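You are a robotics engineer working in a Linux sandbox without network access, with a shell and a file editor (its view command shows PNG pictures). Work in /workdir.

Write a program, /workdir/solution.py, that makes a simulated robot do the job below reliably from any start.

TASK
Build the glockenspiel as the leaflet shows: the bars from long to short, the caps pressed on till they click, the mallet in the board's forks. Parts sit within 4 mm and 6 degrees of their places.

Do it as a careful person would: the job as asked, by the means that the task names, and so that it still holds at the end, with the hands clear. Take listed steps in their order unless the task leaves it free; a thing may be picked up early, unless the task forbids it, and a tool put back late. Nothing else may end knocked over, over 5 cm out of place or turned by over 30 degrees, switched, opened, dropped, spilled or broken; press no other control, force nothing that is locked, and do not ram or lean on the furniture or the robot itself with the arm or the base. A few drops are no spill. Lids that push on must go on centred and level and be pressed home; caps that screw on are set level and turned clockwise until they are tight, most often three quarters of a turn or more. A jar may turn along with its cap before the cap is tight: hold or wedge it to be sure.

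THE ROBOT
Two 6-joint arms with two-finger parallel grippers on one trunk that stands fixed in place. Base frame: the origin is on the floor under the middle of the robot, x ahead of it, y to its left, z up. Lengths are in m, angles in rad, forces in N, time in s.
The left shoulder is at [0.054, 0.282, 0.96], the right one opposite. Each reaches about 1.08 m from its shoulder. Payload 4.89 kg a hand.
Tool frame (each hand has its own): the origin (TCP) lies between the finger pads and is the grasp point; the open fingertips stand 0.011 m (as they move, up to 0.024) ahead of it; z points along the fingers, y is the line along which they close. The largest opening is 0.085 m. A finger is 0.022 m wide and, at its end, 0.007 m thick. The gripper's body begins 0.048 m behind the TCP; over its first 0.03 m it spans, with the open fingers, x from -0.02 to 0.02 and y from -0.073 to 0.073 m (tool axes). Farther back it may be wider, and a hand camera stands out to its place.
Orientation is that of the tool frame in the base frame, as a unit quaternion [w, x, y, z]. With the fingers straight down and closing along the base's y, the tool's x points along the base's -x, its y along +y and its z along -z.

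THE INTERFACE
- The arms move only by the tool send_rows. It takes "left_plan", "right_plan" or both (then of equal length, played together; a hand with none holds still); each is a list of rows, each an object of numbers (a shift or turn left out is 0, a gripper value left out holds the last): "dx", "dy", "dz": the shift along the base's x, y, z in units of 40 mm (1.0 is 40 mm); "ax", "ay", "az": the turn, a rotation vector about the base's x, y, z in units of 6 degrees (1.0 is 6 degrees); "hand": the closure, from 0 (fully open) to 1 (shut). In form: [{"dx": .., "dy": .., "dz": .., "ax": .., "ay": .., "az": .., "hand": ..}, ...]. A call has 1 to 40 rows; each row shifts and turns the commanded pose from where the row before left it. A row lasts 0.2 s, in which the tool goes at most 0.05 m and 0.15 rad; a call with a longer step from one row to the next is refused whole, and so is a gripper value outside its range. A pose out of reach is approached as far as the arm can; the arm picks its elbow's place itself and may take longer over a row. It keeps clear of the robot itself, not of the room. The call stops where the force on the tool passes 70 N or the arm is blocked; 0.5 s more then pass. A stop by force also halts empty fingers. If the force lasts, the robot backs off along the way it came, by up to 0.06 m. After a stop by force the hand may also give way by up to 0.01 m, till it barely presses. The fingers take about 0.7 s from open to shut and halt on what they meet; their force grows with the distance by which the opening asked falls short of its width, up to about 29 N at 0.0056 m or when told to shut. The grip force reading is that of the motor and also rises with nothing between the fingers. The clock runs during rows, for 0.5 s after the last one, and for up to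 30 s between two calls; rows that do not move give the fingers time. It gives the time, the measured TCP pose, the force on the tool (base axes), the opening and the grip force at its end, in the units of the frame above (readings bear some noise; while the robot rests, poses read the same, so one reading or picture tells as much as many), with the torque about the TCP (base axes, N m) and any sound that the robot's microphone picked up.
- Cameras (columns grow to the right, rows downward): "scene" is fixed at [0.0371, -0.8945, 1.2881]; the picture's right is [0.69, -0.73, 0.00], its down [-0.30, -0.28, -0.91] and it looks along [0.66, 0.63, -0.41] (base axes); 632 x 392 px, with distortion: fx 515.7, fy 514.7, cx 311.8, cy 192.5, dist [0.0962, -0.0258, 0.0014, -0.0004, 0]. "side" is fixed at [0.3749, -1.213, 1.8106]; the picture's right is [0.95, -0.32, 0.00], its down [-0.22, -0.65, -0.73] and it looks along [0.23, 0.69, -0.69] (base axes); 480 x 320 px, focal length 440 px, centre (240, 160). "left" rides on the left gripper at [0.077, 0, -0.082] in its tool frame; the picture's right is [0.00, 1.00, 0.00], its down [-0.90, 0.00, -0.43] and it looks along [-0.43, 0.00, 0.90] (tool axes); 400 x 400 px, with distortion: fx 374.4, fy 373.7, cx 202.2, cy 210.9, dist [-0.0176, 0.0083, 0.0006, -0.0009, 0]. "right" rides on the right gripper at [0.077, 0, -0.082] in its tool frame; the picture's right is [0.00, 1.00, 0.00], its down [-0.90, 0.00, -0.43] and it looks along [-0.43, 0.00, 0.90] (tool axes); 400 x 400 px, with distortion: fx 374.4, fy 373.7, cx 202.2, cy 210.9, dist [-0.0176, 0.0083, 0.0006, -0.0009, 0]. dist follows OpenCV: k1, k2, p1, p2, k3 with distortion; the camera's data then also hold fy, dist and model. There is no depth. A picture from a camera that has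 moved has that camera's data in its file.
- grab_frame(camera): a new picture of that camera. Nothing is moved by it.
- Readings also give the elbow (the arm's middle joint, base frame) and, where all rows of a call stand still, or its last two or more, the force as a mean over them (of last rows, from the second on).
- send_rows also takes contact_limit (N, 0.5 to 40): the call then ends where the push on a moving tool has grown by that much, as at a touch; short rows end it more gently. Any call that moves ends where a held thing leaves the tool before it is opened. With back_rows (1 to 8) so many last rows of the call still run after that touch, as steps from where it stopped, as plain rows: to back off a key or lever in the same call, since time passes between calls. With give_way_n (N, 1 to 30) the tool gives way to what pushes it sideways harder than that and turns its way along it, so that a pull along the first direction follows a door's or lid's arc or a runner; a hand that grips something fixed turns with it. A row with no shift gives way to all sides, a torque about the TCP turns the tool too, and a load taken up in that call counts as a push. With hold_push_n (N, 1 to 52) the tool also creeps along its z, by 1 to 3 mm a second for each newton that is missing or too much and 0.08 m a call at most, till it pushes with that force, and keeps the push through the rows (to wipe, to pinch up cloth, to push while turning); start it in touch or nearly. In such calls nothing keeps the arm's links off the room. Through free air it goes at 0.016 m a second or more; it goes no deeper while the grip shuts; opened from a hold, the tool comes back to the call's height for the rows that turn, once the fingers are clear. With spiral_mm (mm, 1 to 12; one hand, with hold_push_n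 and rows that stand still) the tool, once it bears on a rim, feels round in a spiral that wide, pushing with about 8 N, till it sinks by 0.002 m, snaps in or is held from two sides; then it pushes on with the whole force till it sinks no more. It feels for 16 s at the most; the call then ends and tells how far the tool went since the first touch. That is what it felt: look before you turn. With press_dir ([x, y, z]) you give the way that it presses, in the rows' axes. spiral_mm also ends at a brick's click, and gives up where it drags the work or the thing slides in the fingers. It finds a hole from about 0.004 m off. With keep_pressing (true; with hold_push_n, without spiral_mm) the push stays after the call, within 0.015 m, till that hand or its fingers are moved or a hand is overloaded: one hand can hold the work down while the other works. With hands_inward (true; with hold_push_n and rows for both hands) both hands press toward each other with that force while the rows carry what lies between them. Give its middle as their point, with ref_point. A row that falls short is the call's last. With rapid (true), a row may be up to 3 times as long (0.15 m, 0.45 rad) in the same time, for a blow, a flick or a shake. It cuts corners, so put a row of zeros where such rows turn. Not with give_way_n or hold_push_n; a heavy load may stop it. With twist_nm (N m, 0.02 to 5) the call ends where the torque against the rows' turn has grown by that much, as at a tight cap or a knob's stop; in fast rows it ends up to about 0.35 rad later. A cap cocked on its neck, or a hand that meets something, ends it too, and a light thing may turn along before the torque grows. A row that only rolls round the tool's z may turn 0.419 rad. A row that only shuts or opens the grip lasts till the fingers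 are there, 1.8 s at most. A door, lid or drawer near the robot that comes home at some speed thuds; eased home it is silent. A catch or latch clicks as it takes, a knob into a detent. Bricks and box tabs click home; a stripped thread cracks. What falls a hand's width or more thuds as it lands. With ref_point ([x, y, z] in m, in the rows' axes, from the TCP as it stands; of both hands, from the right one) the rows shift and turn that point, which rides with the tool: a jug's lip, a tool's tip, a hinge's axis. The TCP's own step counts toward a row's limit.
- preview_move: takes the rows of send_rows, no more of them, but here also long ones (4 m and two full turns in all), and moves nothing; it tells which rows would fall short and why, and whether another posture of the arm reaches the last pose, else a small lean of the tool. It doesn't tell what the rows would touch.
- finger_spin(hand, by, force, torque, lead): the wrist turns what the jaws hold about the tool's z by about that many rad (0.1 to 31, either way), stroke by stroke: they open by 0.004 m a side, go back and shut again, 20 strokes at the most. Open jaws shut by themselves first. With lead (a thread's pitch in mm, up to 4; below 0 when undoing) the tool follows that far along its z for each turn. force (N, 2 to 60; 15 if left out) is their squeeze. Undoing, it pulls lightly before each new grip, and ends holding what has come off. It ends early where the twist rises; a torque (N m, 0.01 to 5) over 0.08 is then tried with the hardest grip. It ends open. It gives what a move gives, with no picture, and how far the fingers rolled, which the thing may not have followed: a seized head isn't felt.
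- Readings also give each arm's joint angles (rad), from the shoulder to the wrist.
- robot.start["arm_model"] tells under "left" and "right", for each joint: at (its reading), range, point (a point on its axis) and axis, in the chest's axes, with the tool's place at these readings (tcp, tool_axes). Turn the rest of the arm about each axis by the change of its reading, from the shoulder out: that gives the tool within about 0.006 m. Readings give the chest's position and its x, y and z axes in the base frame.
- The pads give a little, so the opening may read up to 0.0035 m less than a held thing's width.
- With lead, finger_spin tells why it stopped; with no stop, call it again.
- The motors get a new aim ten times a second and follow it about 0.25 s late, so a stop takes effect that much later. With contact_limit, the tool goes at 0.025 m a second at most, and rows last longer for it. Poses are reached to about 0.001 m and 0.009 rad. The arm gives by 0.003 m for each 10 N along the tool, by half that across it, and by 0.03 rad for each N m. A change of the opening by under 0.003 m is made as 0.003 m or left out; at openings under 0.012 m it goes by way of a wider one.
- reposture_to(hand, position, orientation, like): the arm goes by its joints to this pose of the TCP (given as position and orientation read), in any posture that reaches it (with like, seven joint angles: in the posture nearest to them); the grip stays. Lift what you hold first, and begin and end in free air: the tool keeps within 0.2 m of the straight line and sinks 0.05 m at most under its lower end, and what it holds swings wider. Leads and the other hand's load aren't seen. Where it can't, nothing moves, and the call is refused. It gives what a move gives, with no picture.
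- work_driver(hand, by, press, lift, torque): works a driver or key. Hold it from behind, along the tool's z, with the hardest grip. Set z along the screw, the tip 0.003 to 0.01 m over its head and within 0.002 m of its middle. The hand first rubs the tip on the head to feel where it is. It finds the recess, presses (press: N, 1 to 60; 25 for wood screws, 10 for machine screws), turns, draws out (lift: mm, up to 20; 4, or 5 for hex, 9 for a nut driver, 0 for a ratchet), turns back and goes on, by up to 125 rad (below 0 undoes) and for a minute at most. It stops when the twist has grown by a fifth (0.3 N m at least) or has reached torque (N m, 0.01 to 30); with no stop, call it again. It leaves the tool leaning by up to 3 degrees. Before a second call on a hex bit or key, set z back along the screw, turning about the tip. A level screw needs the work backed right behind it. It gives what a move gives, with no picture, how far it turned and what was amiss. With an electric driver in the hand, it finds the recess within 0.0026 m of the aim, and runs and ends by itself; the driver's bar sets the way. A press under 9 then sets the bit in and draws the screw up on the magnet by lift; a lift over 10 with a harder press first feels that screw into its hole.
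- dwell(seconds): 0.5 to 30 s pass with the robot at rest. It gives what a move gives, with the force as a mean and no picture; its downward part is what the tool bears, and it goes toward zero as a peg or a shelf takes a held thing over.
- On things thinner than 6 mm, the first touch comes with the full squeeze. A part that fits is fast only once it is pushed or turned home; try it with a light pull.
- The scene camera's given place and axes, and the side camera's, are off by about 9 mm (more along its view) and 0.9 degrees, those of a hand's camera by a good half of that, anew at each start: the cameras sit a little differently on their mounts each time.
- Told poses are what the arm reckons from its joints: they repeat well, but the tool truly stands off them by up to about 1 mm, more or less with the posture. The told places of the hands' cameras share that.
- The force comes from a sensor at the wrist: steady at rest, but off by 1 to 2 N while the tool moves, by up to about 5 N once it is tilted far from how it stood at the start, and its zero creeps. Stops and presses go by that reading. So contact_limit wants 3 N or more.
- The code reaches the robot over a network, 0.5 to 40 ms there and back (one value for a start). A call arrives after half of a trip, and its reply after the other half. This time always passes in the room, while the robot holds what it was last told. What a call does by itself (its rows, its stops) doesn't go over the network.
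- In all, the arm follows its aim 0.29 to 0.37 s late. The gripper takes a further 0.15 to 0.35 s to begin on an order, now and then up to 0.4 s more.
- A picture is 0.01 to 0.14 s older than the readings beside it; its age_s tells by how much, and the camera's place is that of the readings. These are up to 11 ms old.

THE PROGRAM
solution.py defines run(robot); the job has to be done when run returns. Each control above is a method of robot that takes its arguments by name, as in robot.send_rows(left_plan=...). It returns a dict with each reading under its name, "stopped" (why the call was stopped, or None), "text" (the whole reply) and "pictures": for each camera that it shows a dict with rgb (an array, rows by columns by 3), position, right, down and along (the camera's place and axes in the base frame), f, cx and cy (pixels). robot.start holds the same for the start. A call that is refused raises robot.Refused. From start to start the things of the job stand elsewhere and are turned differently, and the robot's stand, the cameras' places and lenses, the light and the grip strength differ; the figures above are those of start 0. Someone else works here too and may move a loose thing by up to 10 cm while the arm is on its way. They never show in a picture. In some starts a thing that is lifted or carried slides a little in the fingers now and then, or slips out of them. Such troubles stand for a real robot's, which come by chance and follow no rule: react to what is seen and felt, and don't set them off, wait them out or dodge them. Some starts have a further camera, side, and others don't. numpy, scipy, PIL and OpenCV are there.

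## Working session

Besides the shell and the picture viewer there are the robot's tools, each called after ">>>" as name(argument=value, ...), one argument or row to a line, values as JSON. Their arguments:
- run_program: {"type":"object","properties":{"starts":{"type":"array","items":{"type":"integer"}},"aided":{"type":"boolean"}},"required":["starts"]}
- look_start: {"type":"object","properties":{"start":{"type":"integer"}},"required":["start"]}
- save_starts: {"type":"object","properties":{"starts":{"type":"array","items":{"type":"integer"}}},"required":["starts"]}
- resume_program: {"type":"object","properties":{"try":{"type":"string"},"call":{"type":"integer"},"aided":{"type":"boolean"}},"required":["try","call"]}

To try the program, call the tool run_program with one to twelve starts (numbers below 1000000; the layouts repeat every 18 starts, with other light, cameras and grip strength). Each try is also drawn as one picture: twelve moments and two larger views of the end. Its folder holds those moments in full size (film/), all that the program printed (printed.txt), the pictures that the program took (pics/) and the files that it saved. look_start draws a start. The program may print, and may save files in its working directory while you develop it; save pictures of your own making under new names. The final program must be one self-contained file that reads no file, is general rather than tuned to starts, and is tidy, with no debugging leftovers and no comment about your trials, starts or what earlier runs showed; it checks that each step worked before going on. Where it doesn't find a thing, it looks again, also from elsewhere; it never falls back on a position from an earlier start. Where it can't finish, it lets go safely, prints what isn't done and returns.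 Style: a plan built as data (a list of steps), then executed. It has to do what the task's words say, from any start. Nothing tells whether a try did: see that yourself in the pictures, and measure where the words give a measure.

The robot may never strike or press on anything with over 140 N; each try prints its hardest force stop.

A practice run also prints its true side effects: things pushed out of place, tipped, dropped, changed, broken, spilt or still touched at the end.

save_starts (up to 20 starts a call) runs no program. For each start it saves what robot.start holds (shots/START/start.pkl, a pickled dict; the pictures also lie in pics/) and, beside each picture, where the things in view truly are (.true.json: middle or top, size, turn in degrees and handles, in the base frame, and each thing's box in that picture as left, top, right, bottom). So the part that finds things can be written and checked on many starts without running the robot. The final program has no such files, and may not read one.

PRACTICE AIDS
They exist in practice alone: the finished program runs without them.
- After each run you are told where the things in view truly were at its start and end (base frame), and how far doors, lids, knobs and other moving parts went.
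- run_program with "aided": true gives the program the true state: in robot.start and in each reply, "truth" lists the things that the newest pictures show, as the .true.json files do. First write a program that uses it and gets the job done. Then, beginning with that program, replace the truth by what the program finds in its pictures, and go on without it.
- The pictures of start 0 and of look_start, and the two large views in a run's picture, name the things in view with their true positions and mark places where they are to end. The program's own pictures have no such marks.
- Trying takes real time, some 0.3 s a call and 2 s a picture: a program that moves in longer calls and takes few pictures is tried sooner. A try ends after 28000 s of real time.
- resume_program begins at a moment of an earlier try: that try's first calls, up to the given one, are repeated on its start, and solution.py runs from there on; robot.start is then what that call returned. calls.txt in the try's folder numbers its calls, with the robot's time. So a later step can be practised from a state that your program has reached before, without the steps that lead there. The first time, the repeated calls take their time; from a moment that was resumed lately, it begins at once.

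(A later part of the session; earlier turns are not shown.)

```bash
cd /workdir && cat src/d_finding.py src/e_arms.py src/f_grasps.py
```

```text
# ---------------------------------------------------------------- finding parts

def top_view(views, cue, centre, reach, cell):
    """A level grid round `centre`, and the cue on it as the views show it; near views count most."""
    ticks = np.arange(-reach, reach, cell)
    grid = centre + np.stack([*np.meshgrid(ticks, ticks), np.zeros((len(ticks),) * 2)], -1)
    total, weight = np.zeros((2, *grid.shape[:2]), np.float32)
    for view in views:
        pixels = view.project(grid)
        share = sample(view.free, pixels) / np.sum((grid - view.eye) ** 2, axis=-1) ** 3
        total += share * sample(view.cue(cue), pixels)
        weight += share
    return grid, total / np.maximum(weight, 1e-3)


def stencil(patch, yaw, cell):
    """Weights that take the mean over a rim round a patch from the mean over the patch."""
    rim = max(6 * MM, patch.width / 12)
    count = int(np.hypot(patch.length / 2 + rim, patch.width / 2 + rim) / cell) + 2
    x, y = np.meshgrid(*[np.arange(-count, count + 1) * cell] * 2)
    along, across = x * np.cos(yaw) + y * np.sin(yaw), y * np.cos(yaw) - x * np.sin(yaw)
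    if patch.length == patch.width:
        beyond = np.hypot(x, y) - patch.width / 2
    else:
        beyond = np.maximum(np.abs(along) - patch.length / 2, np.abs(across) - patch.width / 2)
    inner, outer = ramp(-beyond, -cell / 2, cell / 2), (beyond > rim / 3) * (beyond < rim * 4 / 3)
    return np.float32(inner / inner.sum() - outer / outer.sum())


def spot(patch, views, centre, reach, most=3, least=0.25):
    """The poses round `centre`, at its height, at which the patch shows best in the views."""
    cell = np.clip(reach / 230, 1.5 * MM, 3 * MM) if patch.width < 0.1 else 4 * MM
    grid, image = top_view(views, patch.colour, centre + patch.height * UP, reach, cell)
    best, best_yaw = np.full(image.shape, -1, np.float32), np.zeros(image.shape)
    for yaw in np.arange(0, np.pi, 4 * DEG) if patch.length > patch.width else [0.0]:
        score = cv2.filter2D(image, -1, stencil(patch, yaw, cell), borderType=cv2.BORDER_CONSTANT)
        best_yaw[score > best] = yaw
        best = np.maximum(best, score)
    poses = []
    while len(poses) < most and best.max() > least:
        peak = np.unravel_index(best.argmax(), best.shape)
        poses.append(level(grid[peak] - patch.height * UP, best_yaw[peak]))
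        best[apart(grid, grid[peak]) < max(patch.width, patch.length / 4)] = -1
    return poses


def showing(views, place, most=3):
    """The nearest of the views that have this place in their picture, or nearly."""
    views = [view for view in views if np.all(np.abs(view.project(place) - view.middle) < 1.1 * view.middle)]
    return sorted(views, key=lambda view: np.linalg.norm(view.eye - place))[:most]


def stick_yaw(ball, views):
    """The direction from which a stick runs into the ball at this place."""
    yaws, along = np.arange(0, 2 * np.pi, DEG), np.arange(14, 190, 2) * MM
    ahead, aside = (np.array([heading(yaw + turn) for yaw in yaws])[:, None] for turn in (0, np.pi / 2))
    score = np.zeros(len(yaws))
    for view in views:
        left, middle, right = (view.project(ball - along[:, None] * ahead + side * 6 * MM * aside) for side in (-1, 0, 1))
        change = [np.linalg.norm(sample(view.rgb, middle) - sample(view.rgb, flank), axis=2) for flank in (left, right)]
        score += np.mean(sample(view.cue("wood"), middle) * np.minimum(np.minimum(*change), 0.1), axis=1)
    return yaws[score.argmax()]


def forks_ahead(board, views):
    """The board's pose, turned half round if its forks are on the other side."""
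    def roughness(frame):
        places = apply(frame, mm(*[[(x + dx, FORK_Y + dy, BOARD_TOP) for dx, dy in product(range(-11, 12), repeat=2)]
                                   for x in (-FORK_X, FORK_X)]))
        values = []
        for view in views:
            pixels = view.project(places)
            clear = sample(view.free, pixels).min(1) > 0.5
            values += list(sample(view.cue("dark"), pixels).std(1)[clear])
        return np.median(values) if values else 0.0

    return max((turned(board, turn) for turn in HALF_TURNS), key=roughness)


def standing_points(first, second):
    """Places of the marks that two views have in common."""
    sift = cv2.SIFT_create(contrastThreshold=0.02)
    marks = [sift.detectAndCompute(cv2.resize(view.picture["rgb"], None, fx=2, fy=2, interpolation=cv2.INTER_CUBIC), None)
             for view in (first, second)]
    if min(len(points) for points, _ in marks) < 10:
        return np.zeros((0, 3))
    pairs = [(a.queryIdx, a.trainIdx) for a, b in cv2.BFMatcher().knnMatch(marks[0][1], marks[1][1], k=2)
             if a.distance < 0.75 * b.distance]
    rays = [view.rays(np.array([points[pair[k]].pt for pair in pairs]).reshape(-1, 2) / 2 - 0.25)
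            for k, (view, (points, _)) in enumerate(zip((first, second), marks))]
    across, base = np.cross(*rays), second.eye - first.eye
    depth = np.sum(np.cross(base, rays[1]) * across, axis=1) / np.sum(across ** 2, axis=1)
    sound = (np.abs(unit(across) @ base) < 3 * MM) & (depth > 0.2) & (depth < 1.0)
    return (first.eye + depth[:, None] * rays[0])[sound]


def leaflet_room(points, table):
    """The room of the sheet on which most of these points lie, down to the table."""
    points = points[points[:, 2] > table + 30 * MM]
    if len(points) < 20:
        return []
    triples = points[np.random.default_rng(0).integers(len(points), size=(200, 3))]
    normals = unit(np.cross(triples[:, 1] - triples[:, 0], triples[:, 2] - triples[:, 0]))
    near = np.abs(np.einsum("tpk,tk->tp", points - triples[:, :1], normals)) < 5 * MM
    sheet = points[near[(near.sum(1) * normals.any(1)).argmax()]]
    normal = np.linalg.svd(sheet - sheet.mean(0), full_matrices=False)[2][2]
    normal *= -np.sign(normal @ (sheet.mean(0) * (1, 1, 0)))
    across = unit(np.cross(UP, normal))
    frame = pose(sheet.mean(0))
    frame[:3, :3] = np.c_[across, np.cross(normal, across), normal]
    low, high = (np.percentile(apply(inverse(frame), sheet), share, axis=0) for share in (0.5, 99.5))
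    foot = (table - frame[2, 3]) / frame[2, 1]
    margin = 20 * MM
    return [(frame, np.array([(low[0] - margin, high[0] + margin), (foot - 0.05, high[1] + margin), (-0.1, 2 * MM)]))]


# ---------------------------------------------------------------- the arms

ROW_SHIFT, ROW_TURN, CALL_ROWS = 40 * MM, 6 * DEG, 40
FLANGE, WRIST_SIDE, WRIST_AHEAD = 0.242, 0.134, 0.1
MOST_STRETCH, MOST_ROLL = 0.808, 160 * DEG
USUAL_TABLE = 0.72  # only where the search begins: each arm measures the table's height for itself


class Trouble(Exception):
    """Something went wrong that another try may mend."""


def between(start, end, share):
    """The pose this share of the way from one pose to another."""
    matrix = pose(turn=share * turn_of(end @ inverse(start))) @ start
    matrix[:3, 3] = start[:3, 3] + share * (end - start)[:3, 3]
    return matrix


def rows_between(start, end, pace):
    """Rows that lead straight from one pose to another; at pace 1 they are as long as is still smooth."""
    shift, turn = (end - start)[:3, 3] / ROW_SHIFT, turn_of(end @ inverse(start)) / ROW_TURN
    count = int(max(np.linalg.norm(shift), np.linalg.norm(turn) / 1.25) / pace) + 1
    return [dict(zip(("dx", "dy", "dz", "ax", "ay", "az"), (np.r_[shift, turn] / count).tolist()))] * count


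class Arm:
    """One arm with its gripper and camera."""

    def __init__(self, robot, side):
        self.robot, self.side, self.reading = robot, side, robot.start
        self.sign = 1 if side == "left" else -1
        self.base = np.add(robot.start["chest position"], robot.start["arm_model"][side]["point"][0])
        self.camera, self.table = Camera(), USUAL_TABLE
        self.snapped = False
        self.mount = inverse(self.tool) @ told_pose(robot.start["pictures"][side])

    def read(self, name):
        return self.reading[f"{self.side}_{name}"]

    @property
    def tool(self):
        return pose(self.read("position"), Rotation.from_quat(np.roll(self.read("orientation"), -1)).as_rotvec())

    @property
    def opening(self):
        return self.read("width")

    def posture(self, tool):
        """How far the arm is stretched, and its wrist rolled, with the tool at this pose."""
        wrist = tool[:3, 3] - FLANGE * tool[:3, 2] - self.base
        swing = np.arctan2(wrist[1], wrist[0]) + self.sign * np.arcsin(min(1, WRIST_SIDE / np.hypot(*wrist[:2])))
        link = unit(np.cross(tool[:3, 2], heading(swing + np.pi / 2)))
        forearm_end = wrist - WRIST_AHEAD * link
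        return np.hypot(forearm_end @ heading(swing), forearm_end[2]), np.arctan2(link @ tool[:3, 1], -link @ tool[:3, 0])

    def reaches(self, tool):
        stretch, roll = self.posture(tool)
        return stretch < MOST_STRETCH and abs(roll) < MOST_ROLL

    def bearing(self, place):
        return np.arctan2(*(place - self.base)[1::-1])

    def send(self, rows, **options):
        """Play the rows; tells why they were stopped, if they were."""
        for first in range(0, len(rows), CALL_ROWS):
            plan = {f"{self.side}_plan": rows[first:first + CALL_ROWS]}
            self.reading = self.robot.send_rows(**plan, **options)
            self.snapped |= any(sound in str(self.reading.get("heard")) for sound in ("snap", "click"))
            if self.reading["stopped"]:
                return self.reading["stopped"]
        return None

    def move(self, *poses, pace=1.0, opening=None, **options):
        """Go straight from pose to pose, setting the opening on the way if one is given."""
        rows = [row for leg in zip((self.tool, *poses), poses) for row in rows_between(*leg, pace)]
        if opening is not None:
            rows[0] = {**rows[0], "hand": 1 - opening / FULL_OPENING}
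        return self.send(rows, **options)

    def grip(self, opening):
        self.send([{"hand": 1 - opening / FULL_OPENING}])

    def look(self):
        picture = self.robot.grab_frame(camera=self.side)["pictures"][self.side]
        return View(picture, self.camera).behind([(self.tool, box) for box in finger_boxes(self.opening)])

    def settle(self, target, points):
        """Go to the target, and anew from above till these points of the tool's frame are right over their places."""
        self.move(target, pace=0.4)
        for _ in range(5):
            if apart(apply(self.tool, points), apply(target, points)).max() < 0.45 * MM:
                return
            aim = between(self.tool, target, 0.7)
            self.move(raised(aim, 8 * MM) @ pose(turn=np.array([0.7, 0.7, 1.2]) * DEG), aim, pace=0.12)

    def parking(self, swing):
        """A pose close to the arm's base and high up, in this direction or farther out."""
        swing = self.sign * max(self.sign * swing, 5 * DEG)
        return shifted(stance(swing), self.base + 0.38 * heading(swing) + 0.17 * UP)

    def viewpoint(self, target, distance, yaw, lean, cant=0.0):
        """The tool pose at which the camera has the target in the clear middle of its picture."""
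        tool = stance(yaw, lean, cant)
        return shifted(tool, target - apply(tool @ self.mount, (0, -0.08 * distance, distance)))


# ---------------------------------------------------------------- choosing a grasp

LEANS = np.arange(0, 46, 5) * DEG
CANTS = np.array([0, -12, 12, -22, 22]) * DEG
SPARES = mm(16, 9)
RELEASE_SPARE = 7 * MM
# A bar is let go this far over its seat, since the fingers are as thick as the gap to the next bar.
DROPS = {"rail": 0.0, "bar": 7.5 * MM, "cap": 0.0, "mallet": 0.5 * MM}


@dataclass
class Grasp:
    """`held` is the part's pose in the tool frame; the turns say which of its like sides is taken and seated."""
    part: Part
    arm: Arm
    held: np.ndarray
    opening: float
    pick_turn: float
    seat_turn: float

    @property
    def load(self):
        return self.part.room(self.held)

    @property
    def pose(self):
        """The held part's pose in the base frame."""
        return self.arm.tool @ self.held


def grip_pose(hold, lean, cant, offset, facing, floor):
    """The tool's pose in a part's frame, with the covered piece of the pads centred on it and the tips over the floor."""
    tool = stance(facing, lean, cant)
    pad = apply(tool, [(x, 0, tip_reach(hold.width) - back) for x in np.linspace(-PAD_HALF, PAD_HALF, 12)
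                       for back in np.linspace(0, PAD_LENGTH, 39)])
    sag = hold.width / 2 * abs(np.sin(cant))
    height = max(hold.low - 0.5 * sag, floor + 1.5 * sag + 1.2 * MM) - pad[:, 2].min()
    covered = pad[pad[:, 2] + height < max(hold.high, pad[:, 2].min() + height + MM)].mean(0)
    return shifted(tool, (offset - covered[0], -covered[1], height))


def crowding(tool, opening, room):
    """A cost for how near the hand comes to things; infinite if it would touch one."""
    gap = gaps(carried(tool, hand_room(opening)), room).min(0)
    return np.inf if gap.min() < 0.3 * MM else 12 * np.sum(ramp(-gap, -6 * MM, 0) ** 2)


def strain(arm, tool):
    """A cost for how awkward a pose is for the arm; infinite if it is out of reach."""
    stretch, roll = arm.posture(raised(tool, 30 * MM))
    if stretch > MOST_STRETCH or abs(roll) > MOST_ROLL:
        return np.inf
    return 25 * ramp(stretch, 0.775, MOST_STRETCH) + 10 * stretch + 4 * roll ** 2


def best_turn(arm, frame, turns, grip, openings, room):
    """Cost, turn and opening with which the arm gets best at a part that lies at this pose."""
    tools = [turned(frame, turn) @ grip for turn in turns]
    options = [(strain(arm, tool) + 5 * rank, turn, opening, tool)
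               for turn, tool in zip(turns, tools) for rank, opening in enumerate(openings)]
    best = np.inf, None, None
    for cost, turn, opening, tool in sorted(options, key=lambda option: option[0]):
        if cost < best[0]:
            best = min(best, (cost + crowding(tool, opening, room), turn, opening), key=lambda option: option[0])
    return best


def plan_grasp(part, goal, arms, room):
    """The easiest grasp by which one arm can take the part and bring it to the goal; None if there is none."""
    hold = part.hold
    cants = CANTS if part.kind in ("bar", "mallet") else CANTS[:1]
    facings = HALF_TURNS if part.kind == "mallet" else (0.0,)
    liked_lean = 15 * DEG if part.kind == "bar" else 5 * DEG
    ways = [((0.5 * abs(lean - liked_lean) + 3 * abs(cant)) / DEG + 0.2 * abs(offset - hold.offsets[0]) / MM,
             (lean, cant, offset, facing)) for lean, cant, offset, facing in product(LEANS, cants, hold.offsets, facings)]
    best_cost, best = np.inf, None
    for (cost, way), arm in product(sorted(ways), arms):
        if cost >= best_cost:
            break
        grip = grip_pose(hold, *way, floor=arm.table - part.pose[2, 3])
        if min(gaps([(grip, box) for box in BODY_BOXES], part.room(np.eye(4))).flat) < 2 * MM:
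            continue
        seat_cost, seat_turn, _ = best_turn(arm, raised(goal, DROPS[part.kind]), hold.turns, grip,
                                            [hold.width + RELEASE_SPARE], room)
        if cost + seat_cost < best_cost:
            pick_cost, pick_turn, opening = best_turn(arm, part.pose, hold.turns, grip, hold.width + SPARES, room)
            if cost + seat_cost + pick_cost < best_cost:
                best_cost = cost + seat_cost + pick_cost
                best = Grasp(part, arm, inverse(grip), opening, pick_turn, seat_turn)
    return best


def plan_press(top, arms, room):
    """An arm, and the pose in which its shut fingertips bear on this point."""
    for lean, arm in product(LEANS, arms):
        tool = stance(arm.bearing(top), lean)
        tool = shifted(tool, top - apply(tool, (0.8 * PAD_HALF * (lean > 0), 0, tip_reach(0))))
        if strain(arm, tool) < 25 and crowding(raised(tool, 3 * MM), 0, room) < np.inf:
            return arm, tool
    raise Trouble("no hand gets at it")
```

```bash
cd /workdir && cat src/g_bench.py
```

```text
# ---------------------------------------------------------------- the bench: what lies where

CRUISE = 62 * MM
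# Looks: the place (ahead of the board, toward the arm's side, up), the camera's distance, its yaw and lean in degrees.
BOARD_LOOKS = [((0, 0, 0), 0.45, 0, 0), ((0, 0.03, 0), 0.33, -50, 10), ((-0.05, 0, 0), 0.3, 0, 30),
               ((0, 0, 0), 0.33, 70, 10), ((-0.14, 0, 0), 0.33, 25, -15)]
STOCK_LOOKS = [((-0.14, 0.03, 0), 0.38, 25, -15), ((0.03, 0.03, 0), 0.42, 0, 0), ((0.1, 0.24, 0), 0.42, 0, 0),
               ((0.12, 0.47, 0), 0.42, 10, 0), ((-0.08, 0.47, 0), 0.42, -20, -5), ((-0.08, 0.24, 0), 0.42, 30, -5)]
LEAFLET_LOOKS = [((0.27, 0, 0.1), 0.6, 5, 30), ((0.27, 0, 0.1), 0.6, 22, 30)]

FOUND_SLACK = slack((4, 4, 4), (2, 2, 3))
FLAT_SLACK = slack((2, 2, 0.3), (0.1, 0.1, 1))
ROUND_SLACK = slack((4, 4, 0.5), (0.1, 0.1, 0.1))
BOARD_SLACK = slack((3, 3, 0.4), (0.1, 0.1, 1))
PLAY_SLACKS = {"rail": slack((0.4, 0.4, 0.05), (0.02, 0.02, 0.15)), "bar": slack((0.8, 0.8, 0.1), (0.1, 0.1, 0.8)),
               "cap": slack((0.6, 0.6, 0.3), (0.1, 0.1, 0.1)), "mallet": slack((2, 0.7, 0.7), (0.1, 0.3, 0.5))}
DOUBT_SLACK = slack((2, 2, 2), (2, 2, 2))
WIDE, NARROW = (14, 9, 5, 3, 2), (5, 3, 2)


class Bench:
    """The arms, and what is known of the things on the table."""

    def __init__(self, robot):
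        self.robot = robot
        self.arms = [Arm(robot, side) for side in ("left", "right")]
        self.board, self.mallet = make_board(), make_mallet()
        self.rails = [make_rail("red", 1), make_rail("green", -1)]
        self.bars = [make_bar(index) for index in range(8)]
        self.caps = [make_cap(index) for index in range(8)]
        self.parts = [*self.rails, *self.bars, *self.caps, self.mallet]
        self.leaflet = []
        self.busy = None

    @property
    def table(self):
        return (self.busy or self.arms[0]).table

    @property
    def built(self):
        return [self.board] + [part for part in self.parts if part.fitted]

    def room(self, without=None):
        """The room that everything known takes, but for one part."""
        room = [(raised(np.eye(4), self.table), np.array([(-2, 2), (-2, 2), (-0.1, 0)]))] + self.leaflet
        for part in [self.board] + self.parts:
            if part.pose is not None and part is not without:
                room += part.room()
            if part.rack_pose is not None:
                room += [(part.rack_pose, box) for box in part.rack]
        return room

    # ------------------------------------------------------------ getting about

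    def park(self, arm):
        known = self.board.pose is not None
        swing = arm.bearing(self.board.pose[:3, 3]) + arm.sign * 35 * DEG if known else arm.bearing(arm.tool[:3, 3])
        self.travel(arm, arm.parking(swing), opening=FULL_OPENING)
        self.busy = None

    def park_all(self):
        for arm in self.ready_arms():
            self.park(arm)

    def over(self, tool, load=(), height=CRUISE):
        """The tool pose, raised as far as needed to have the hand and its load this high over the table."""
        lowest = min(apply(frame, corners(box))[:, 2].min() for frame, box in carried(tool, hand_room(0) + list(load)))
        return raised(tool, max(0, self.table + height - lowest))

    def travel(self, arm, target, load=(), opening=None):
        """Go up, across and down to the target, by a way that is in reach and clear of the leaflet."""
        if self.busy not in (None, arm):
            self.park(self.busy)
        self.busy = arm
        start, end = self.over(arm.tool, load), self.over(target, load)
        shape = hand_room(arm.opening) + list(load)

        def fault(middle):
            way = [between(*leg, share) for leg in ((start, middle), (middle, end)) for share in np.arange(1, 6) / 6]
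            near = [gaps(carried(tool, shape), self.leaflet).min() < 10 * MM for tool in way if self.leaflet]
            return sum(not arm.reaches(tool) for tool in way) + 10 * sum(near)

        half = between(start, end, 0.5)
        inward = -heading(arm.bearing(half[:3, 3]))
        middles = [pose(half[:3, 3] + pull * inward, turn_of(level((0, 0, 0), turn) @ half))
                   for turn in HALF_TURNS for pull in (0, 0.05, 0.1, 0.15, 0.2)]
        middle = middles[0] if fault(middles[0]) == 0 else min(middles, key=fault)
        if start[2, 3] > arm.tool[2, 3] + 3 * MM:
            arm.move(start, pace=0.5)
        stopped = arm.move(middle, end, target, pace=0.6 if load else 1.0, opening=opening)
        if stopped or np.linalg.norm((arm.tool - target)[:3, 3]) > 10 * MM:
            raise Trouble(f"the {arm.side} arm didn't get through ({stopped or 'it fell short'})")

    def look_at(self, arm, target, distance, yaw=0.0, lean=0.0):
        """A view of the target, as near to the wished direction as the arm gets; None if it can't be had."""
        for more in np.arange(0, 46 * DEG - lean, 5 * DEG):
            tool = arm.viewpoint(target, distance, arm.bearing(target) + yaw * (1 - more / (70 * DEG)), lean + more)
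            if arm.reaches(tool) and crowding(tool, FULL_OPENING, self.room()) == 0:
                self.travel(arm, tool, opening=FULL_OPENING)
                return arm.look()
        return None

    def tour(self, arm, looks, centre, turn=0.0):
        """Views for a list of looks round `centre`, all turned by `turn`."""
        frame = level((*centre[:2], arm.table), np.arctan2(centre[1], centre[0]))
        views = [self.look_at(arm, apply(frame, np.multiply(place, (1, arm.sign, 1))), distance,
                              arm.sign * yaw * DEG + turn, lean * DEG) for place, distance, yaw, lean in looks]
        return [view for view in views if view]

    def nearer_arm(self, place):
        return min(self.arms, key=lambda arm: apart(arm.base, place) - 0.1 * (arm is self.busy))

    def ready_arms(self):
        """The arms, the one that is out over the table first."""
        return sorted(self.arms, key=lambda arm: arm is not self.busy)

    def arms_by_nearness(self):
        return sorted(self.arms, key=lambda arm: apart(arm.base, self.board.pose[:3, 3]))

    # ------------------------------------------------------------ surveys

    def board_guesses(self):
        """Places where the board may be, the likeliest first: from the scene camera, then all over the hands' range."""
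        picture = self.robot.grab_frame(camera="scene")["pictures"]["scene"]
        view = View(picture, Camera(gains=grey_balance([picture])))
        middle = np.mean([self.robot.start[f"{arm.side}_position"] for arm in self.arms], axis=0)
        fits = [measure(self.board.outline, guess, slack((20, 20, 5), (1, 1, 5)), [view], (6, 4, 3, 2))
                for guess in spot(self.board.patch, [view], np.r_[middle[:2], self.table], 0.7, most=5, least=0.1)]
        seen = [fit.pose[:3, 3] for fit in sorted(fits, key=lambda fit: -fit.support) if fit.good(0.5, 50)]
        ahead = np.arctan2(middle[1], middle[0])
        return seen + [0.8 * heading(ahead + turn * DEG) + self.table * UP for turn in (0, 20, -20, 40, -40)]

    def find_board(self):
        self.park_all()
        for place in self.board_guesses():
            for view in self.tour(self.nearer_arm(place), BOARD_LOOKS[:1], place):
                for guess in spot(self.board.patch, [view], np.r_[place[:2], self.table], 0.4):
                    fit = measure(self.board.outline, guess, slack((10, 10, 20), (1, 1, 3)), [view], WIDE)
                    if fit.good(0.7, 150):
                        self.board.pose = level(fit.pose[:3, 3], yaw_of(fit.pose))
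                        self.park_all()
                        return
        raise Trouble("the board is nowhere to be seen")

    def calibrate(self, arm):
        """Learn the camera's mounting and the table's height from views of the bare board."""
        views = self.tour(arm, BOARD_LOOKS, self.board.pose[:3, 3])
        if len(views) < 3:
            return
        arm.camera.gains = grey_balance([view.picture for view in views])
        guess = (spot(self.board.patch, views, self.board.pose[:3, 3], 0.35, most=1) or [self.board.pose])[0]
        fit = Fit(self.board.outline, guess, slack((10, 10, 20), (0.05, 0.05, 3)), views)
        solve([fit], (20, 14, 10, 6, 4, 2, 2), arm.camera)
        if not fit.good(0.8, 600):
            arm.camera.offset = np.eye(4)
            raise Trouble(f"the {arm.side} camera's views of the board don't agree")
        self.board.pose, arm.table = forks_ahead(fit.pose, views), fit.pose[2, 3]

    def find_leaflet(self):
        for arm in self.arms_by_nearness():
            pair = self.tour(arm, LEAFLET_LOOKS, self.board.pose[:3, 3])
            self.leaflet = leaflet_room(standing_points(*pair), arm.table) if len(pair) == 2 else []
            if self.leaflet:
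                return

    def take_stock(self):
        """Look over the whole table, and find the instrument and all loose parts anew."""
        loose = [part for part in self.parts if not part.fitted]
        views = [view for arm in self.arms_by_nearness() for view in self.tour(arm, STOCK_LOOKS, self.board.pose[:3, 3])]
        self.follow_board(views)
        centre = self.board.pose[:3, 3]
        for part in loose:
            part.pose = None
        for part in loose:
            if part.kind != "cap":
                self.find(part, views, centre, 0.72)
        caps = [part for part in loose if part.kind == "cap"]
        for cap, fit in zip(caps, self.candidates(self.caps[0], views, centre, 0.72, most=20)):
            cap.pose = fit.pose

    # ------------------------------------------------------------ loose parts

    def measure_loose(self, part, guess, views, reaches=WIDE):
        """Fit a loose part; one that seems to lie flat is measured again as lying exactly so."""
        others = self.room(without=part)[1:]

        def fit_from(start, spread, steps):
            return measure([Piece(part.outline, carried(inverse(start), others))], start, spread, views, steps)

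        fit = fit_from(guess, ROUND_SLACK if part.kind == "cap" else FOUND_SLACK, reaches)
        rest = min(self.table + np.array(part.rests), key=lambda height: abs(height - fit.pose[2, 3]))
        if fit.good(0.5) and part.kind != "cap" and abs(rest - fit.pose[2, 3]) < 4 * MM and tilt_of(fit.pose) < 3 * DEG:
            flat = fit_from(level((*fit.pose[:2, 3], rest), yaw_of(fit.pose)), FLAT_SLACK, NARROW)
            return flat if flat.support > fit.support - 0.08 else fit
        return fit

    def candidates(self, part, views, centre, reach, most):
        """Good fits of the part round `centre` where no other part is known to be, the best first."""
        fits = []
        for rest in part.rests:
            for guess in spot(part.patch, views, np.r_[centre[:2], self.table + rest], reach, most):
                near = showing(views, guess[:3, 3])
                if part.kind == "mallet":
                    guess = level(guess[:3, 3], stick_yaw(guess[:3, 3], near)) @ pose(-part.outline[0].centre)
                if near:
                    fits.append(self.measure_loose(part, guess, near, NARROW if part.kind == "cap" else WIDE))
        taken = [other.pose[:3, 3] for other in self.parts if other is not part and other.pose is not None]
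        for fit in sorted(fits, key=lambda fit: -fit.support * min(1, fit.count / 40) - 0.05 * (fit.slack is FLAT_SLACK)):
            if fit.good(0.8 if part.kind == "cap" else 0.72) and all(apart(fit.pose[:3, 3], at) > 11 * MM for at in taken):
                taken.append(fit.pose[:3, 3])
                yield fit

    def find(self, part, views, centre, reach):
        fit = next(self.candidates(part, views, centre, reach, most=8 if part.kind == "cap" else 3), None)
        part.pose = fit.pose if fit else None
        if fit and abs(fit.pose[2, 3] - self.table - part.rests[0]) < 3 * MM:
            part.rack_pose = fit.pose
        return fit is not None

    def confirm(self, part, view):
        """Measure a loose part in a close view; tells whether it lies where it was thought to."""
        was = part.pose
        guess = level((*was[:2, 3], self.table), yaw_of(was)) if part.kind == "cap" else was
        fit = self.measure_loose(part, guess, [view])
        if fit.good():
            part.pose = fit.pose
            return True
        if not self.find(part, [view], was[:3, 3], 0.2):
            self.search(part, was[:3, 3])
        return False

    def search(self, part, near=None):
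        """Look for a part from ever new places, first round `near`, then all over the table."""
        middle = self.board.pose[:3, 3]
        frame = level((*middle[:2], self.table), np.arctan2(middle[1], middle[0]))
        places = [apply(frame, (ahead, aside, 0)) for ahead in (-0.14, 0.1) for aside in (-0.5, -0.25, 0, 0.25, 0.5)]
        if near is not None:
            places = [np.r_[near[:2], self.table]] + sorted(places, key=lambda place: apart(place, near))
        for (yaw, lean), place in product(((0, -10), (50 * DEG, 0)), places):
            view = self.look_at(self.nearer_arm(place), place, 0.38, yaw, lean * DEG)
            if view and self.find(part, [view], place, 0.35):
                return
        raise Trouble(f"the {part.name} is nowhere to be seen")

    # ------------------------------------------------------------ the instrument

    def track(self, views, guess=None, doubted=()):
        """Measure the board and all that is on it, each part within its play unless it is doubted.

        Gives each part's fit, or None if the views don't show the instrument there.
        """
        def outline(part):
            others = [box for other in self.built if other is not part for box in other.room()]
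            return [Piece(part.outline, carried(inverse(part.pose), others))]

        guess = self.board.pose if guess is None else guess
        board = Fit(outline(self.board), level((*guess[:2, 3], self.table), yaw_of(guess)), BOARD_SLACK, views)
        fits = {self.board: board}
        for part in self.built[1:]:
            fits[part] = Fit(outline(part), part.seat, DOUBT_SLACK if part in doubted else PLAY_SLACKS[part.kind], views, board)
        solve(list(fits.values()), WIDE)
        sure = [fit for part, fit in fits.items() if part not in doubted]
        if sum(fit.count for fit in sure) < max(40, 0.6 * sum(fit.visible for fit in sure)):
            return None
        for part, fit in fits.items():
            part.pose = fit.pose
        return fits

    def follow_board(self, views):
        """Measure the instrument, also where it has been moved since it was last seen."""
        was = self.board.pose
        views = showing(views, was[:3, 3], most=4)
        if self.track(views):
            return
        for guess in spot(self.board.patch, views, was[:3, 3], 0.4, least=0.1):
            if self.track(views, guess if guess[:2, 0] @ was[:2, 0] > 0 else turned(guess, np.pi)):
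                return
        raise Trouble("the board isn't to be seen")

    def goal(self, part):
        """Where the part belongs now: bars and caps go by the pins, the rest by the board."""
        seat = self.board.pose @ part.seat
        if part.kind in ("bar", "cap") and all(rail.fitted for rail in self.rails):
            index = (self.bars if part.kind == "bar" else self.caps).index(part)
            back, front = (apply(rail.pose, mm(PIN_XS[index], 0, FELT_TOP)) for rail in self.rails)
            if part.kind == "cap":
                return level(back + BAR_TOP * MM * UP, yaw_of(seat))
            return level((back + front) / 2, np.arctan2(*(back - front)[1::-1]))
        return seat
```

```bash
cd /workdir && cat src/h_build.py; cat d_log.py; cat dig.py
```

```text
# ---------------------------------------------------------------- building

POISE = 22 * MM
TOUCH = 5.0
FEEL_PUSH, CAP_PUSH = 12.0, 52.0
DOWN = [0, 0, -1]
HELD_SLACKS = {"rail": slack((3, 0.7, 1.5), (0.5, 3, 0.5)), "bar": slack((3, 0.7, 1.5), (1.5, 3, 0.7)),
               "cap": slack((3, 0.7, 0.4), (1, 2, 0.01)), "mallet": slack((3, 0.4, 2), (0.01, 3, 0.3))}


def sits_right(fit):
    return bool(fit.good(0.6, 10) and np.all(np.abs(fit.off) < slack((3, 3, 3), (4, 3, 4))))


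class Builder:
    """Takes the parts and fits them, one at a time."""

    def __init__(self, bench):
        self.bench = bench
        self.grasp = None
        self.taken_from = None

    # ------------------------------------------------------------ taking a part

    def choose(self, part):
        """A grasp for the part; of the caps, which are all alike, the nearest one that can be taken."""
        bench = self.bench
        if part.kind == "cap":
            loose = [cap for cap in bench.caps if not cap.fitted and cap.pose is not None]
            others = sorted(loose, key=lambda cap: apart(cap.pose[:3, 3], bench.goal(part)[:3, 3]))
            for place in [cap.pose for cap in others]:
                other = next(cap for cap in loose + [part] if cap.pose is place)
                part.pose, other.pose = other.pose, part.pose
                grasp = plan_grasp(part, bench.goal(part), bench.arms, bench.room(without=part))
                if grasp:
                    return grasp
        if part.pose is None:
            bench.search(part)
        grasp = plan_grasp(part, bench.goal(part), bench.arms, bench.room(without=part))
        if grasp is None:
            raise Trouble(f"no hand gets at the {part.name}")
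        return grasp

    def pick(self, part):
        bench = self.bench
        for _ in range(4):
            grasp = self.choose(part)
            arm, part.pose = grasp.arm, turned(part.pose, grasp.pick_turn)
            bench.travel(arm, bench.over(part.pose @ inverse(grasp.held)), opening=grasp.opening)
            if bench.confirm(part, arm.look()):
                break
        else:
            raise Trouble(f"the {part.name} doesn't stay where it was seen")
        tool = part.pose @ inverse(grasp.held)
        arm.move(raised(tool, 30 * MM))
        if arm.move(tool, contact_limit=TOUCH):
            raise Trouble(f"the fingers met something on their way to the {part.name}")
        arm.grip(0.0)
        grasp.held = inverse(arm.tool) @ part.pose
        self.grasp, self.taken_from, part.pose = grasp, part.pose, None
        if not self.holding():
            self.release()
            raise Trouble(f"the fingers didn't shut on the {part.name}")
        self.see_held()

    def holding(self):
        return -4.5 * MM < self.grasp.arm.opening - self.grasp.part.hold.width < 3 * MM

    def see_held(self):
        """Measure how the part lies in the hand; gives the view, less what the part hides."""
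        grasp, part = self.grasp, self.grasp.part
        if not self.holding():
            raise Trouble(f"the {part.name} isn't in the hand")
        view = grasp.arm.look()
        fit = max((measure(part.outline, grasp.pose, HELD_SLACKS[part.kind], [view], reaches)
                   for reaches in (NARROW, (24, *WIDE))), key=lambda fit: fit.count)
        if fit.good(0.6, 6):
            grasp.held = inverse(grasp.arm.tool) @ fit.pose
        elif part.kind != "cap":  # a cap may not show against a dark ground; its pin is felt for anyway
            raise Trouble(f"the {part.name} doesn't lie in the hand as it should")
        return view.behind(part.room(grasp.pose))

    # ------------------------------------------------------------ seating it

    def seat(self, height=0.0):
        """The pose that the held part has when it is this high over its seat."""
        return raised(turned(self.bench.goal(self.grasp.part), self.grasp.seat_turn), height)

    def miss(self, height):
        """How far the held part's corners are from where they would be this high over its seat: aside, and up."""
        ends = corners(self.grasp.part.boxes[0])
        off = apply(self.grasp.pose, ends) - apply(self.seat(height), ends)
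        return apart(off, 0).max(), np.abs(off[:, 2]).max()

    def align(self):
        """Bring the held part right over its seat, measuring both in the same pictures."""
        bench, grasp, arm = self.bench, self.grasp, self.grasp.arm
        first = self.seat(50 * MM) @ inverse(grasp.held)
        if grasp.part.kind == "rail":
            end = apply(self.seat(), mm(-PEG_X, 0, 0))
            first = shifted(first, end - apply(first @ arm.mount, (0, -0.04, 0.24)))
        bench.travel(arm, bench.over(first, grasp.load), grasp.load)
        views = []
        for _ in range(4):
            views = views[:1] + [self.see_held()]
            if not bench.track(views):
                raise Trouble("the board isn't where it was")
            aside, up = self.miss(POISE)
            if aside < 0.9 * MM and up < 3 * MM:
                return
            target = self.seat(POISE) @ inverse(grasp.held)
            if aside > 10 * MM:
                bench.travel(arm, raised(target, 25 * MM), grasp.load)
            arm.settle(target, apply(grasp.held, corners(grasp.part.boxes[0])))

    def lower(self):
        """Lower the held part onto its pegs or pins; tells whether it went on."""
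        grasp, arm, drop = self.grasp, self.grasp.arm, DROPS[self.grasp.part.kind]
        arm.snapped = False
        arm.move(raised(arm.tool, self.seat(drop)[2, 3] - grasp.pose[2, 3]), contact_limit=TOUCH)
        if grasp.part.kind == "cap":
            if self.miss(0)[1] > 6 * MM:
                arm.send([{}] * 6, hold_push_n=FEEL_PUSH, press_dir=DOWN, spiral_mm=4)
            grasp.part.clicked = arm.snapped
            return self.holding() and self.miss(0)[1] < 6 * MM
        self.see_held()
        aside, up = self.miss(drop)
        return aside < 2.5 * MM and up < 4 * MM

    def release(self):
        """Open the fingers a little and draw them up."""
        arm = self.grasp.arm
        arm.grip(max(self.grasp.part.hold.width, arm.opening, 8 * MM) + RELEASE_SPARE)
        self.grasp = None
        arm.move(raised(arm.tool, 50 * MM), pace=0.4)

    def inspect(self, part, view):
        """Tells whether the view shows the part on its seat."""
        part.pose, part.fitted = self.bench.goal(part), True
        fits = self.bench.track([view], doubted=[part])
        part.fitted = bool(fits) and sits_right(fits[part])
        part.pose = part.pose if part.fitted else None
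        return part.fitted

    def fit(self, part):
        self.pick(part)
        arm = self.grasp.arm
        for _ in range(3):
            self.align()
            if self.lower():
                break
        else:
            raise Trouble(f"the {part.name} won't go on")
        self.release()
        if not self.inspect(part, arm.look()):
            raise Trouble(f"the {part.name} doesn't sit right")

    def press(self, cap):
        """Press a cap with the shut fingertips till it clicks."""
        if cap.clicked:
            return
        arm, tool = plan_press(raised(cap.pose, CAP_TOP * MM)[:3, 3], self.bench.ready_arms(), self.bench.room(without=cap))
        self.bench.travel(arm, raised(tool, 15 * MM), opening=0.0)
        arm.snapped = False
        arm.move(raised(tool, -3 * MM), contact_limit=TOUCH)
        arm.send([{}] * 8, hold_push_n=CAP_PUSH, press_dir=DOWN)
        cap.clicked = arm.snapped
        arm.move(raised(arm.tool, 30 * MM), pace=0.4)
        if not cap.clicked:
            raise Trouble(f"{cap.name} didn't click")

    def review(self):
        """Look over the whole instrument."""
        bench, centre = self.bench, self.bench.board.pose[:3, 3]
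        views = bench.tour(bench.nearer_arm(centre), BOARD_LOOKS[1:4], centre)
        fits = bench.track(views, doubted=bench.parts)
        amiss = [part.name for part in bench.parts if not (fits and sits_right(fits[part]))]
        if amiss:
            raise Trouble("not seen in place: " + ", ".join(amiss))

    # ------------------------------------------------------------ after a mishap

    def put_back(self):
        """Set down what the hand still holds where it was taken from."""
        if self.grasp and self.grasp.arm.opening > 2 * MM:
            arm, tool = self.grasp.arm, self.taken_from @ inverse(self.grasp.held)
            self.bench.travel(arm, raised(tool, 25 * MM), self.grasp.load)
            arm.move(raised(tool, -2 * MM), contact_limit=TOUCH)
            self.grasp.part.pose = self.grasp.pose
            self.release()
        self.grasp = None


# ---------------------------------------------------------------- the plan

TRIES = 4


@dataclass
class Step:
    """What is to be done, the action that does and checks it, and what goes before another try."""
    words: str
    action: callable
    subject: tuple = ()
    afresh: callable = None


def make_plan(bench, builder):
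    plan = [Step("find the board", bench.find_board)]
    plan += [Step(f"calibrate the {arm.side} camera", bench.calibrate, (arm,)) for arm in bench.arms]
    plan += [Step("find the leaflet", bench.find_leaflet), Step("find the parts", bench.take_stock)]
    for part in bench.parts:
        plan.append(Step(f"fit the {part.name}", builder.fit, (part,), bench.take_stock))
        if part.kind == "cap":
            plan.append(Step(f"press {part.name} home", builder.press, (part,), bench.take_stock))
    return plan + [Step("check the instrument", builder.review, (), bench.take_stock)]


def carry_out(step, builder):
    """Tells whether the step worked, at once or at a later try."""
    for attempt in range(TRIES):
        try:
            builder.put_back()
            if attempt and step.afresh:
                step.afresh()
            step.action(*step.subject)
            return True
        except (Trouble, builder.bench.robot.Refused) as trouble:
            print(f"Trying to {step.words}: {trouble}.")
    return False


def run(robot):
    bench = Bench(robot)
    builder = Builder(bench)
    plan = make_plan(bench, builder)
    while plan and carry_out(plan[0], builder):
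        plan.pop(0)
    if plan:
        print("Not done:", "; ".join(step.words for step in plan))
    carry_out(Step("clear the hands", bench.park_all), builder)
# ---- dev recorder
import pickle as _pk, time as _tm, traceback as _tb, sys as _sys
_LOG=open('log.txt','w'); _REC=[]; _N=[0]; _VIEWS=[]
def _l(*a): print(*a,file=_LOG,flush=True)
def _f(T): return '(%.1f %.1f %.1f|y%.1f t%.1f)'%(*(T[:3,3]*1000),np.degrees(yaw_of(T)),np.degrees(tilt_of(T)))
def _d(d): return '(%.2f %.2f %.2f|%.2f %.2f %.2f)'%(*(d[:3]*1000),*np.degrees(d[3:]))
def _who():
    f=_sys._getframe(2)
    while f.f_code.co_name in('send','move','grip'): f=f.f_back
    return f.f_code.co_name
class _Rec:
    def __init__(s,r): s._r=r; s.start=r.start; s.Refused=r.Refused
    def __getattr__(s,n):
        def call(**k):
            r=getattr(s._r,n)(**k); _N[0]+=1
            for c,p in (r.get('pictures') or {}).items(): p['call']=_N[0]
            q=dict(r); q['pictures']={c:{a:b for a,b in p.items() if a!='rgb'} for c,p in (r.get('pictures') or {}).items()}
            _REC.append((n,k,q))
            if n!='grab_frame' and n!='preview_move':
                h='left' if 'left_plan' in k or k.get('hand')=='left' else 'right'; rows=k.get(h+'_plan',[])
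                o={a:b for a,b in k.items() if 'plan' not in a}
                ex={a:b for a,b in r.items() if not a.startswith(("left_","right_","chest")) and "joints allow" not in a and "stopped" not in a and a not in('text','pictures','stopped','time_s','truth')}
                _l('   #%d %s %s n%d'%(_N[0],_who(),h[0],len(rows)),o or '','t%.0f'%r['time_s'],np.round(np.array(r[h+'_position'])*1000,1),'F',r[h+'_contact_force'],'w%.1f'%(r[h+'_width']*1000),(r['stopped'] or '').split('): ')[-1][:30],str(ex or '')[:200],('TEXT '+r['text'][:60]+' .. '+r['text'][-150:]).replace(chr(10),'|') if 'hold_push_n' in k and 'VERB' in globals() else '')
            return r
        return call
def _ser(o): return [(type(x).__name__,{k:(_ser(v) if k=='outline' else v) for k,v in x.__dict__.items()}) for x in o]
_solve=solve
def solve(fits,*a,**k):
    _solve(fits,*a,**k); fr=_sys._getframe(1)
    while fr.f_code.co_name in('measure','measure_loose','fit_from','<listcomp>','<genexpr>'): fr=fr.f_back
    who=fr.f_code.co_name; p=fr.f_locals.get('part'); f=fits[0]; name=getattr(p,'name','')
    if who!='candidates' or f.support>0.4: _VIEWS.append(dict(who=who,n=_N[0],name=name,outline=_ser(f.outline),guess=f.guess,pose=f.pose,slack=f.slack,sup=f.support,count=f.count,kids=[(_ser(g.outline),g.pose) for g in fits[1:]],views=[(v.picture.get('call'),v.camera.offset,v.camera.gains,np.packbits(v.free>0.5)) for v in f.views]))
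    calls=[v.picture.get('call') for v in f.views]
    if who=='track':
        _l('  track',len(fits),calls,_f(f.pose),'d',_d(f.off),'sup %.2f'%(sum(g.count for g in fits)/max(1,sum(g.visible for g in fits))))
        for q,g in fr.f_locals['fits'].items():
            if q in fr.f_locals['doubted']: _l('  seated',q.name,calls,_d(g.off),'sup %.2f n%d'%(g.support,g.count))
    elif who!='candidates' or f.support>0.5: _l('  fit',who,name,calls,_f(f.pose),'d',_d(f.off),'sup %.2f n%d'%(f.support,f.count))
    if len(a)>1: _l('  camera',_d(difference(np.eye(4),a[1].offset)),a[1].gains)
    return fits
_pg=plan_grasp
def plan_grasp(part,*a,**k):
    t=_tm.process_time(); g=_pg(part,*a,**k)
    if g is None: _l('plan',part.name,'NONE',_f(part.pose))
    else:
        T=inverse(g.held); _l('plan',part.name,_f(part.pose),g.arm.side,'lean %.0f cant %.0f'%(np.degrees(np.arcsin(-T[2,0])),np.degrees(np.arcsin(T[2,1]))),'x %.0f open %.0f turns %.0f %.0f'%(T[0,3]*1000,g.opening*1000,np.degrees(g.pick_turn),np.degrees(g.seat_turn)),'%.1fs'%(_tm.process_time()-t))
    return g
_ti=Trouble.__init__
def _tinit(s,*a): _l('TROUBLE #%d'%_N[0],*a); _ti(s,*a)
Trouble.__init__=_tinit
_STATES={}; _co=carry_out
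def carry_out(step,builder):
    b=builder.bench
    _STATES[step.words]=dict(n=_N[0],parts=[(p.pose,p.fitted,p.clicked,p.rack_pose) for p in [b.board]+b.parts],arms=[(a.camera.offset,a.camera.gains,a.table,a.base,a.mount) for a in b.arms],leaflet=b.leaflet,busy=b.arms.index(b.busy) if b.busy else None)
    _l('STEP',step.words,'after #%d'%_N[0]); return _co(step,builder)
_run=run
def run(robot):
    t=_tm.time()
    try: _run(_Rec(robot))
    except BaseException: _l(_tb.format_exc()); print(_tb.format_exc()[-400:])
    finally:
        st=dict(robot.start)
        _pk.dump((st,_REC),open('rec.pkl','wb')); _pk.dump(_VIEWS,open('fits.pkl','wb')); _pk.dump(_STATES,open('states.pkl','wb')); _l('real %.0f cpu %.0f'%(_tm.time()-t,_tm.process_time()))
# digest of runs: python3 dig.py 016 017 ...
import sys,glob,re,numpy as np
for a in sys.argv[1:]:
    d=glob.glob('/workdir/runs/%s*'%a)[0]; L=open(d+'/log.txt').read().split('\n'); step=''; low={}; out=[]; sup={}; seat=[]; spir=0; held={}; snaps=0; fmax=0
    nums=lambda s:np.array([float(x) for x in re.findall(r'-?\d+\.\d+',s)])
    for l in L:
        if l.startswith('STEP'): step=l[5:].split(' after')[0].replace('fit the ','')
        if l.startswith('TROUBLE'): out.append(l[8:])
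        if 'Traceback' in l: out.append('CRASH')
        if 'snap' in l: snaps+=1
        if l.startswith('   #') and "'heard'" in l and 'snap' not in l: out.append(step+' '+l.split()[0]+' '+l[l.index("'heard'"):][:40])
        if ' lower ' in l and 'contact_limit' in l: low[step]=low.get(step,0)+1
        if 'spiral' in l: spir+=1
        m=re.match(r'  fit see_held (.*) \[(\d+)\].* d (\(.*\)) sup (\S+) n(\d+)',l)
        if m and int(m[5])>held.get(m[2],(0,0,0,-1))[3]: held[m[2]]=(m[1],nums(m[3]),float(m[4]),int(m[5]))
        m=re.match(r'  (track|seated|fit confirm) .*sup (\S+)',l)
        if m: sup.setdefault(m[1],[]).append(float(m[2]))
        m=re.match(r'  seated (.*) \[.*\] (\(.*\))',l)
        if m: seat.append(np.abs(nums(m[2])))
    print('==',d.split('/')[-1],L[-2],'snaps',snaps,'spirals',spir,'relower',{k:v for k,v in low.items() if v>1},'minsup',{k[-4:]:min(v) for k,v in sup.items()},'seat',np.max(seat,0).round(1) if seat else '')
    for n,(name,dd,s,c) in held.items():
        if np.abs(dd[:3]).max()>1.8 or np.abs(dd[3:]).max()>2 or s<(0.5 if 'cap' in name else 0.8): out.append('%s held %s %s %.2f'%(n,name,dd.round(1).tolist(),s))
    for o in out[:14]: print('  ',o)
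```

```bash
cd /workdir && python3 dig.py 016_start1 016_start2 016_start3 016_start4; grep -n -E "see_held|plan|confirm|TROUBLE" runs/016_start3/log.txt | head -20
```

```text
== 016_start1 real 788 cpu 102 snaps 8 spirals 1 relower {'mallet': 2} minsup {'rack': 0.72, 'firm': 0.81, 'ated': 0.31} seat [1.8 1.9 2.  1.2 0.7 0.8]
   #458 the mallet doesn't sit right
   #513 not seen in place: red rail, green rail
   #545 not seen in place: red rail, green rail
   #577 not seen in place: red rail, green rail
   #609 not seen in place: red rail, green rail
   138 held orange bar [0.6, -0.1, -2.4, -0.2, 0.0, 0.0] 0.83
   181 held green bar [2.3, -0.3, -0.3, 0.4, 0.3, 0.0] 0.91
   447 held mallet [-0.2, -0.8, -1.7, -0.0, -4.3, 0.3] 0.91
   450 held mallet [-0.0, 0.3, 5.6, -0.0, 6.7, -0.0] 0.94
   492 held mallet [0.4, -0.4, 2.2, 0.0, 0.8, 0.3] 1.00
== 016_start2 real 796 cpu 105 snaps 8 spirals 0 relower {'purple bar': 2} minsup {'rack': 0.78, 'firm': 0.9, 'ated': 0.31} seat [2.9 1.5 2.2 1.9 1.  0.8]
   #443 the mallet doesn't lie in the hand as it should
   #480 the mallet doesn't lie in the hand as it should
   #537 not seen in place: red rail, green rail
   #569 not seen in place: red rail, green rail
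   #601 not seen in place: red rail, green rail
   #633 not seen in place: red rail, green rail
   234 held purple bar [-0.9, 0.3, 0.8, -0.3, -4.6, 0.2] 1.00
   443 held mallet [-0.1, -0.0, -1.1, -0.0, -2.5, 0.0] 0.30
   480 held mallet [0.0, -0.5, -1.1, -0.0, 2.4, -0.2] 0.27
   517 held mallet [-0.0, -0.7, -0.6, 0.0, 1.8, -0.3] 0.60
== 016_start3 real 379 cpu 160 snaps 0 spirals 0 relower {} minsup {'rack': 0.91, 'firm': 0.88} seat 
   #64 the red rail doesn't lie in the hand as it should
   #102 the red rail doesn't lie in the hand as it should
   #140 the red rail doesn't lie in the hand as it should
   #178 the red rail doesn't lie in the hand as it should
   64 held red rail [-5.8, 0.8, 0.6, 0.4, -0.1, -0.1] 0.56
   102 held red rail [-2.9, 0.4, 0.7, 0.2, -0.1, -0.2] 0.43
   140 held red rail [-4.0, 0.9, 0.7, 0.3, -0.1, -0.2] 0.54
   178 held red rail [-0.2, 0.9, -2.1, -0.1, -1.4, 0.4] 0.50
== 016_start4 real 726 cpu 97 snaps 8 spirals 0 relower {} minsup {'rack': 0.68, 'firm': 0.86, 'ated': 0.42} seat [2.4 2.1 1.7 3.1 0.8 0.7]
   #457 not seen in place: green rail
   #488 not seen in place: green rail
   #520 not seen in place: green rail
   #552 not seen in place: green rail
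   437 held mallet [-0.2, -0.7, 2.2, 0.0, 0.8, -0.0] 0.62
   439 held mallet [-0.1, -0.3, 0.1, 0.0, -0.0, -0.1] 0.65
   444 held mallet [-0.2, -0.3, -2.0, -0.0, -1.2, 0.2] 0.95
190:plan red rail (829.5 -194.9 720.1|y177.7 t0.0) right lean 35 cant -0 x -38 open 32 turns 180 180 0.1s
192:  fit confirm red rail [60] (831.7 -194.7 719.3|y-2.2 t0.6) d (2.20 0.32 -0.87|0.13 -0.52 0.14) sup 0.89 n267
193:  fit confirm red rail [60] (830.2 -194.6 719.9|y-2.2 t0.1) d (-1.52 0.03 -0.09|0.01 -0.05 -0.04) sup 0.89 n267
197:  fit see_held red rail [64] (824.5 -193.6 720.5|y-2.3 t0.5) d (-5.77 0.81 0.64|0.42 -0.14 -0.09) sup 0.56 n107
198:  fit see_held red rail [64] (830.2 -193.9 720.4|y-2.3 t0.1) d (-0.02 0.69 0.48|-0.01 -0.03 -0.08) sup 0.47 n104
199:TROUBLE #64 the red rail doesn't lie in the hand as it should
357:plan red rail (830.0 -194.5 720.2|y177.6 t0.0) right lean 35 cant -0 x -38 open 32 turns 180 180 0.2s
359:  fit confirm red rail [98] (832.8 -194.3 718.7|y-2.2 t0.7) d (2.76 0.27 -1.54|0.12 -0.66 0.18) sup 0.88 n262
360:  fit confirm red rail [98] (830.4 -194.1 719.8|y-2.3 t0.1) d (-2.33 0.08 -0.12|0.01 -0.05 -0.08) sup 0.88 n263
364:  fit see_held red rail [102] (827.5 -193.6 720.6|y-2.4 t0.3) d (-2.94 0.45 0.72|0.18 -0.11 -0.15) sup 0.43 n76
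365:  fit see_held red rail [102] (830.8 -193.7 720.4|y-2.3 t0.1) d (0.32 0.50 0.58|-0.06 -0.06 -0.08) sup 0.43 n76
366:TROUBLE #102 the red rail doesn't lie in the hand as it should
530:plan red rail (830.3 -194.3 720.1|y177.4 t0.0) right lean 35 cant -0 x -38 open 32 turns 180 180 0.2s
532:  fit confirm red rail [136] (832.4 -194.1 718.9|y-2.4 t0.5) d (2.14 0.30 -1.21|0.15 -0.48 0.17) sup 0.90 n270
533:  fit confirm red rail [136] (830.6 -193.9 719.9|y-2.5 t0.0) d (-1.87 0.08 -0.05|0.02 -0.04 -0.07) sup 0.89 n264
537:  fit see_held red rail [140] (826.7 -192.9 720.6|y-2.7 t0.3) d (-3.95 0.86 0.69|0.28 -0.13 -0.16) sup 0.54 n101
538:  fit see_held red rail [140] (830.8 -193.2 720.5|y-2.6 t0.2) d (0.21 0.77 0.62|-0.11 -0.10 -0.14) sup 0.42 n89
539:TROUBLE #140 the red rail doesn't lie in the hand as it should
700:plan red rail (830.3 -193.7 720.1|y177.3 t0.0) right lean 35 cant -0 x -38 open 32 turns 180 180 0.2s
702:  fit confirm red rail [174] (832.8 -193.4 718.7|y-2.5 t0.7) d (2.51 0.38 -1.38|-0.20 -0.61 0.22) sup 0.89 n267
```

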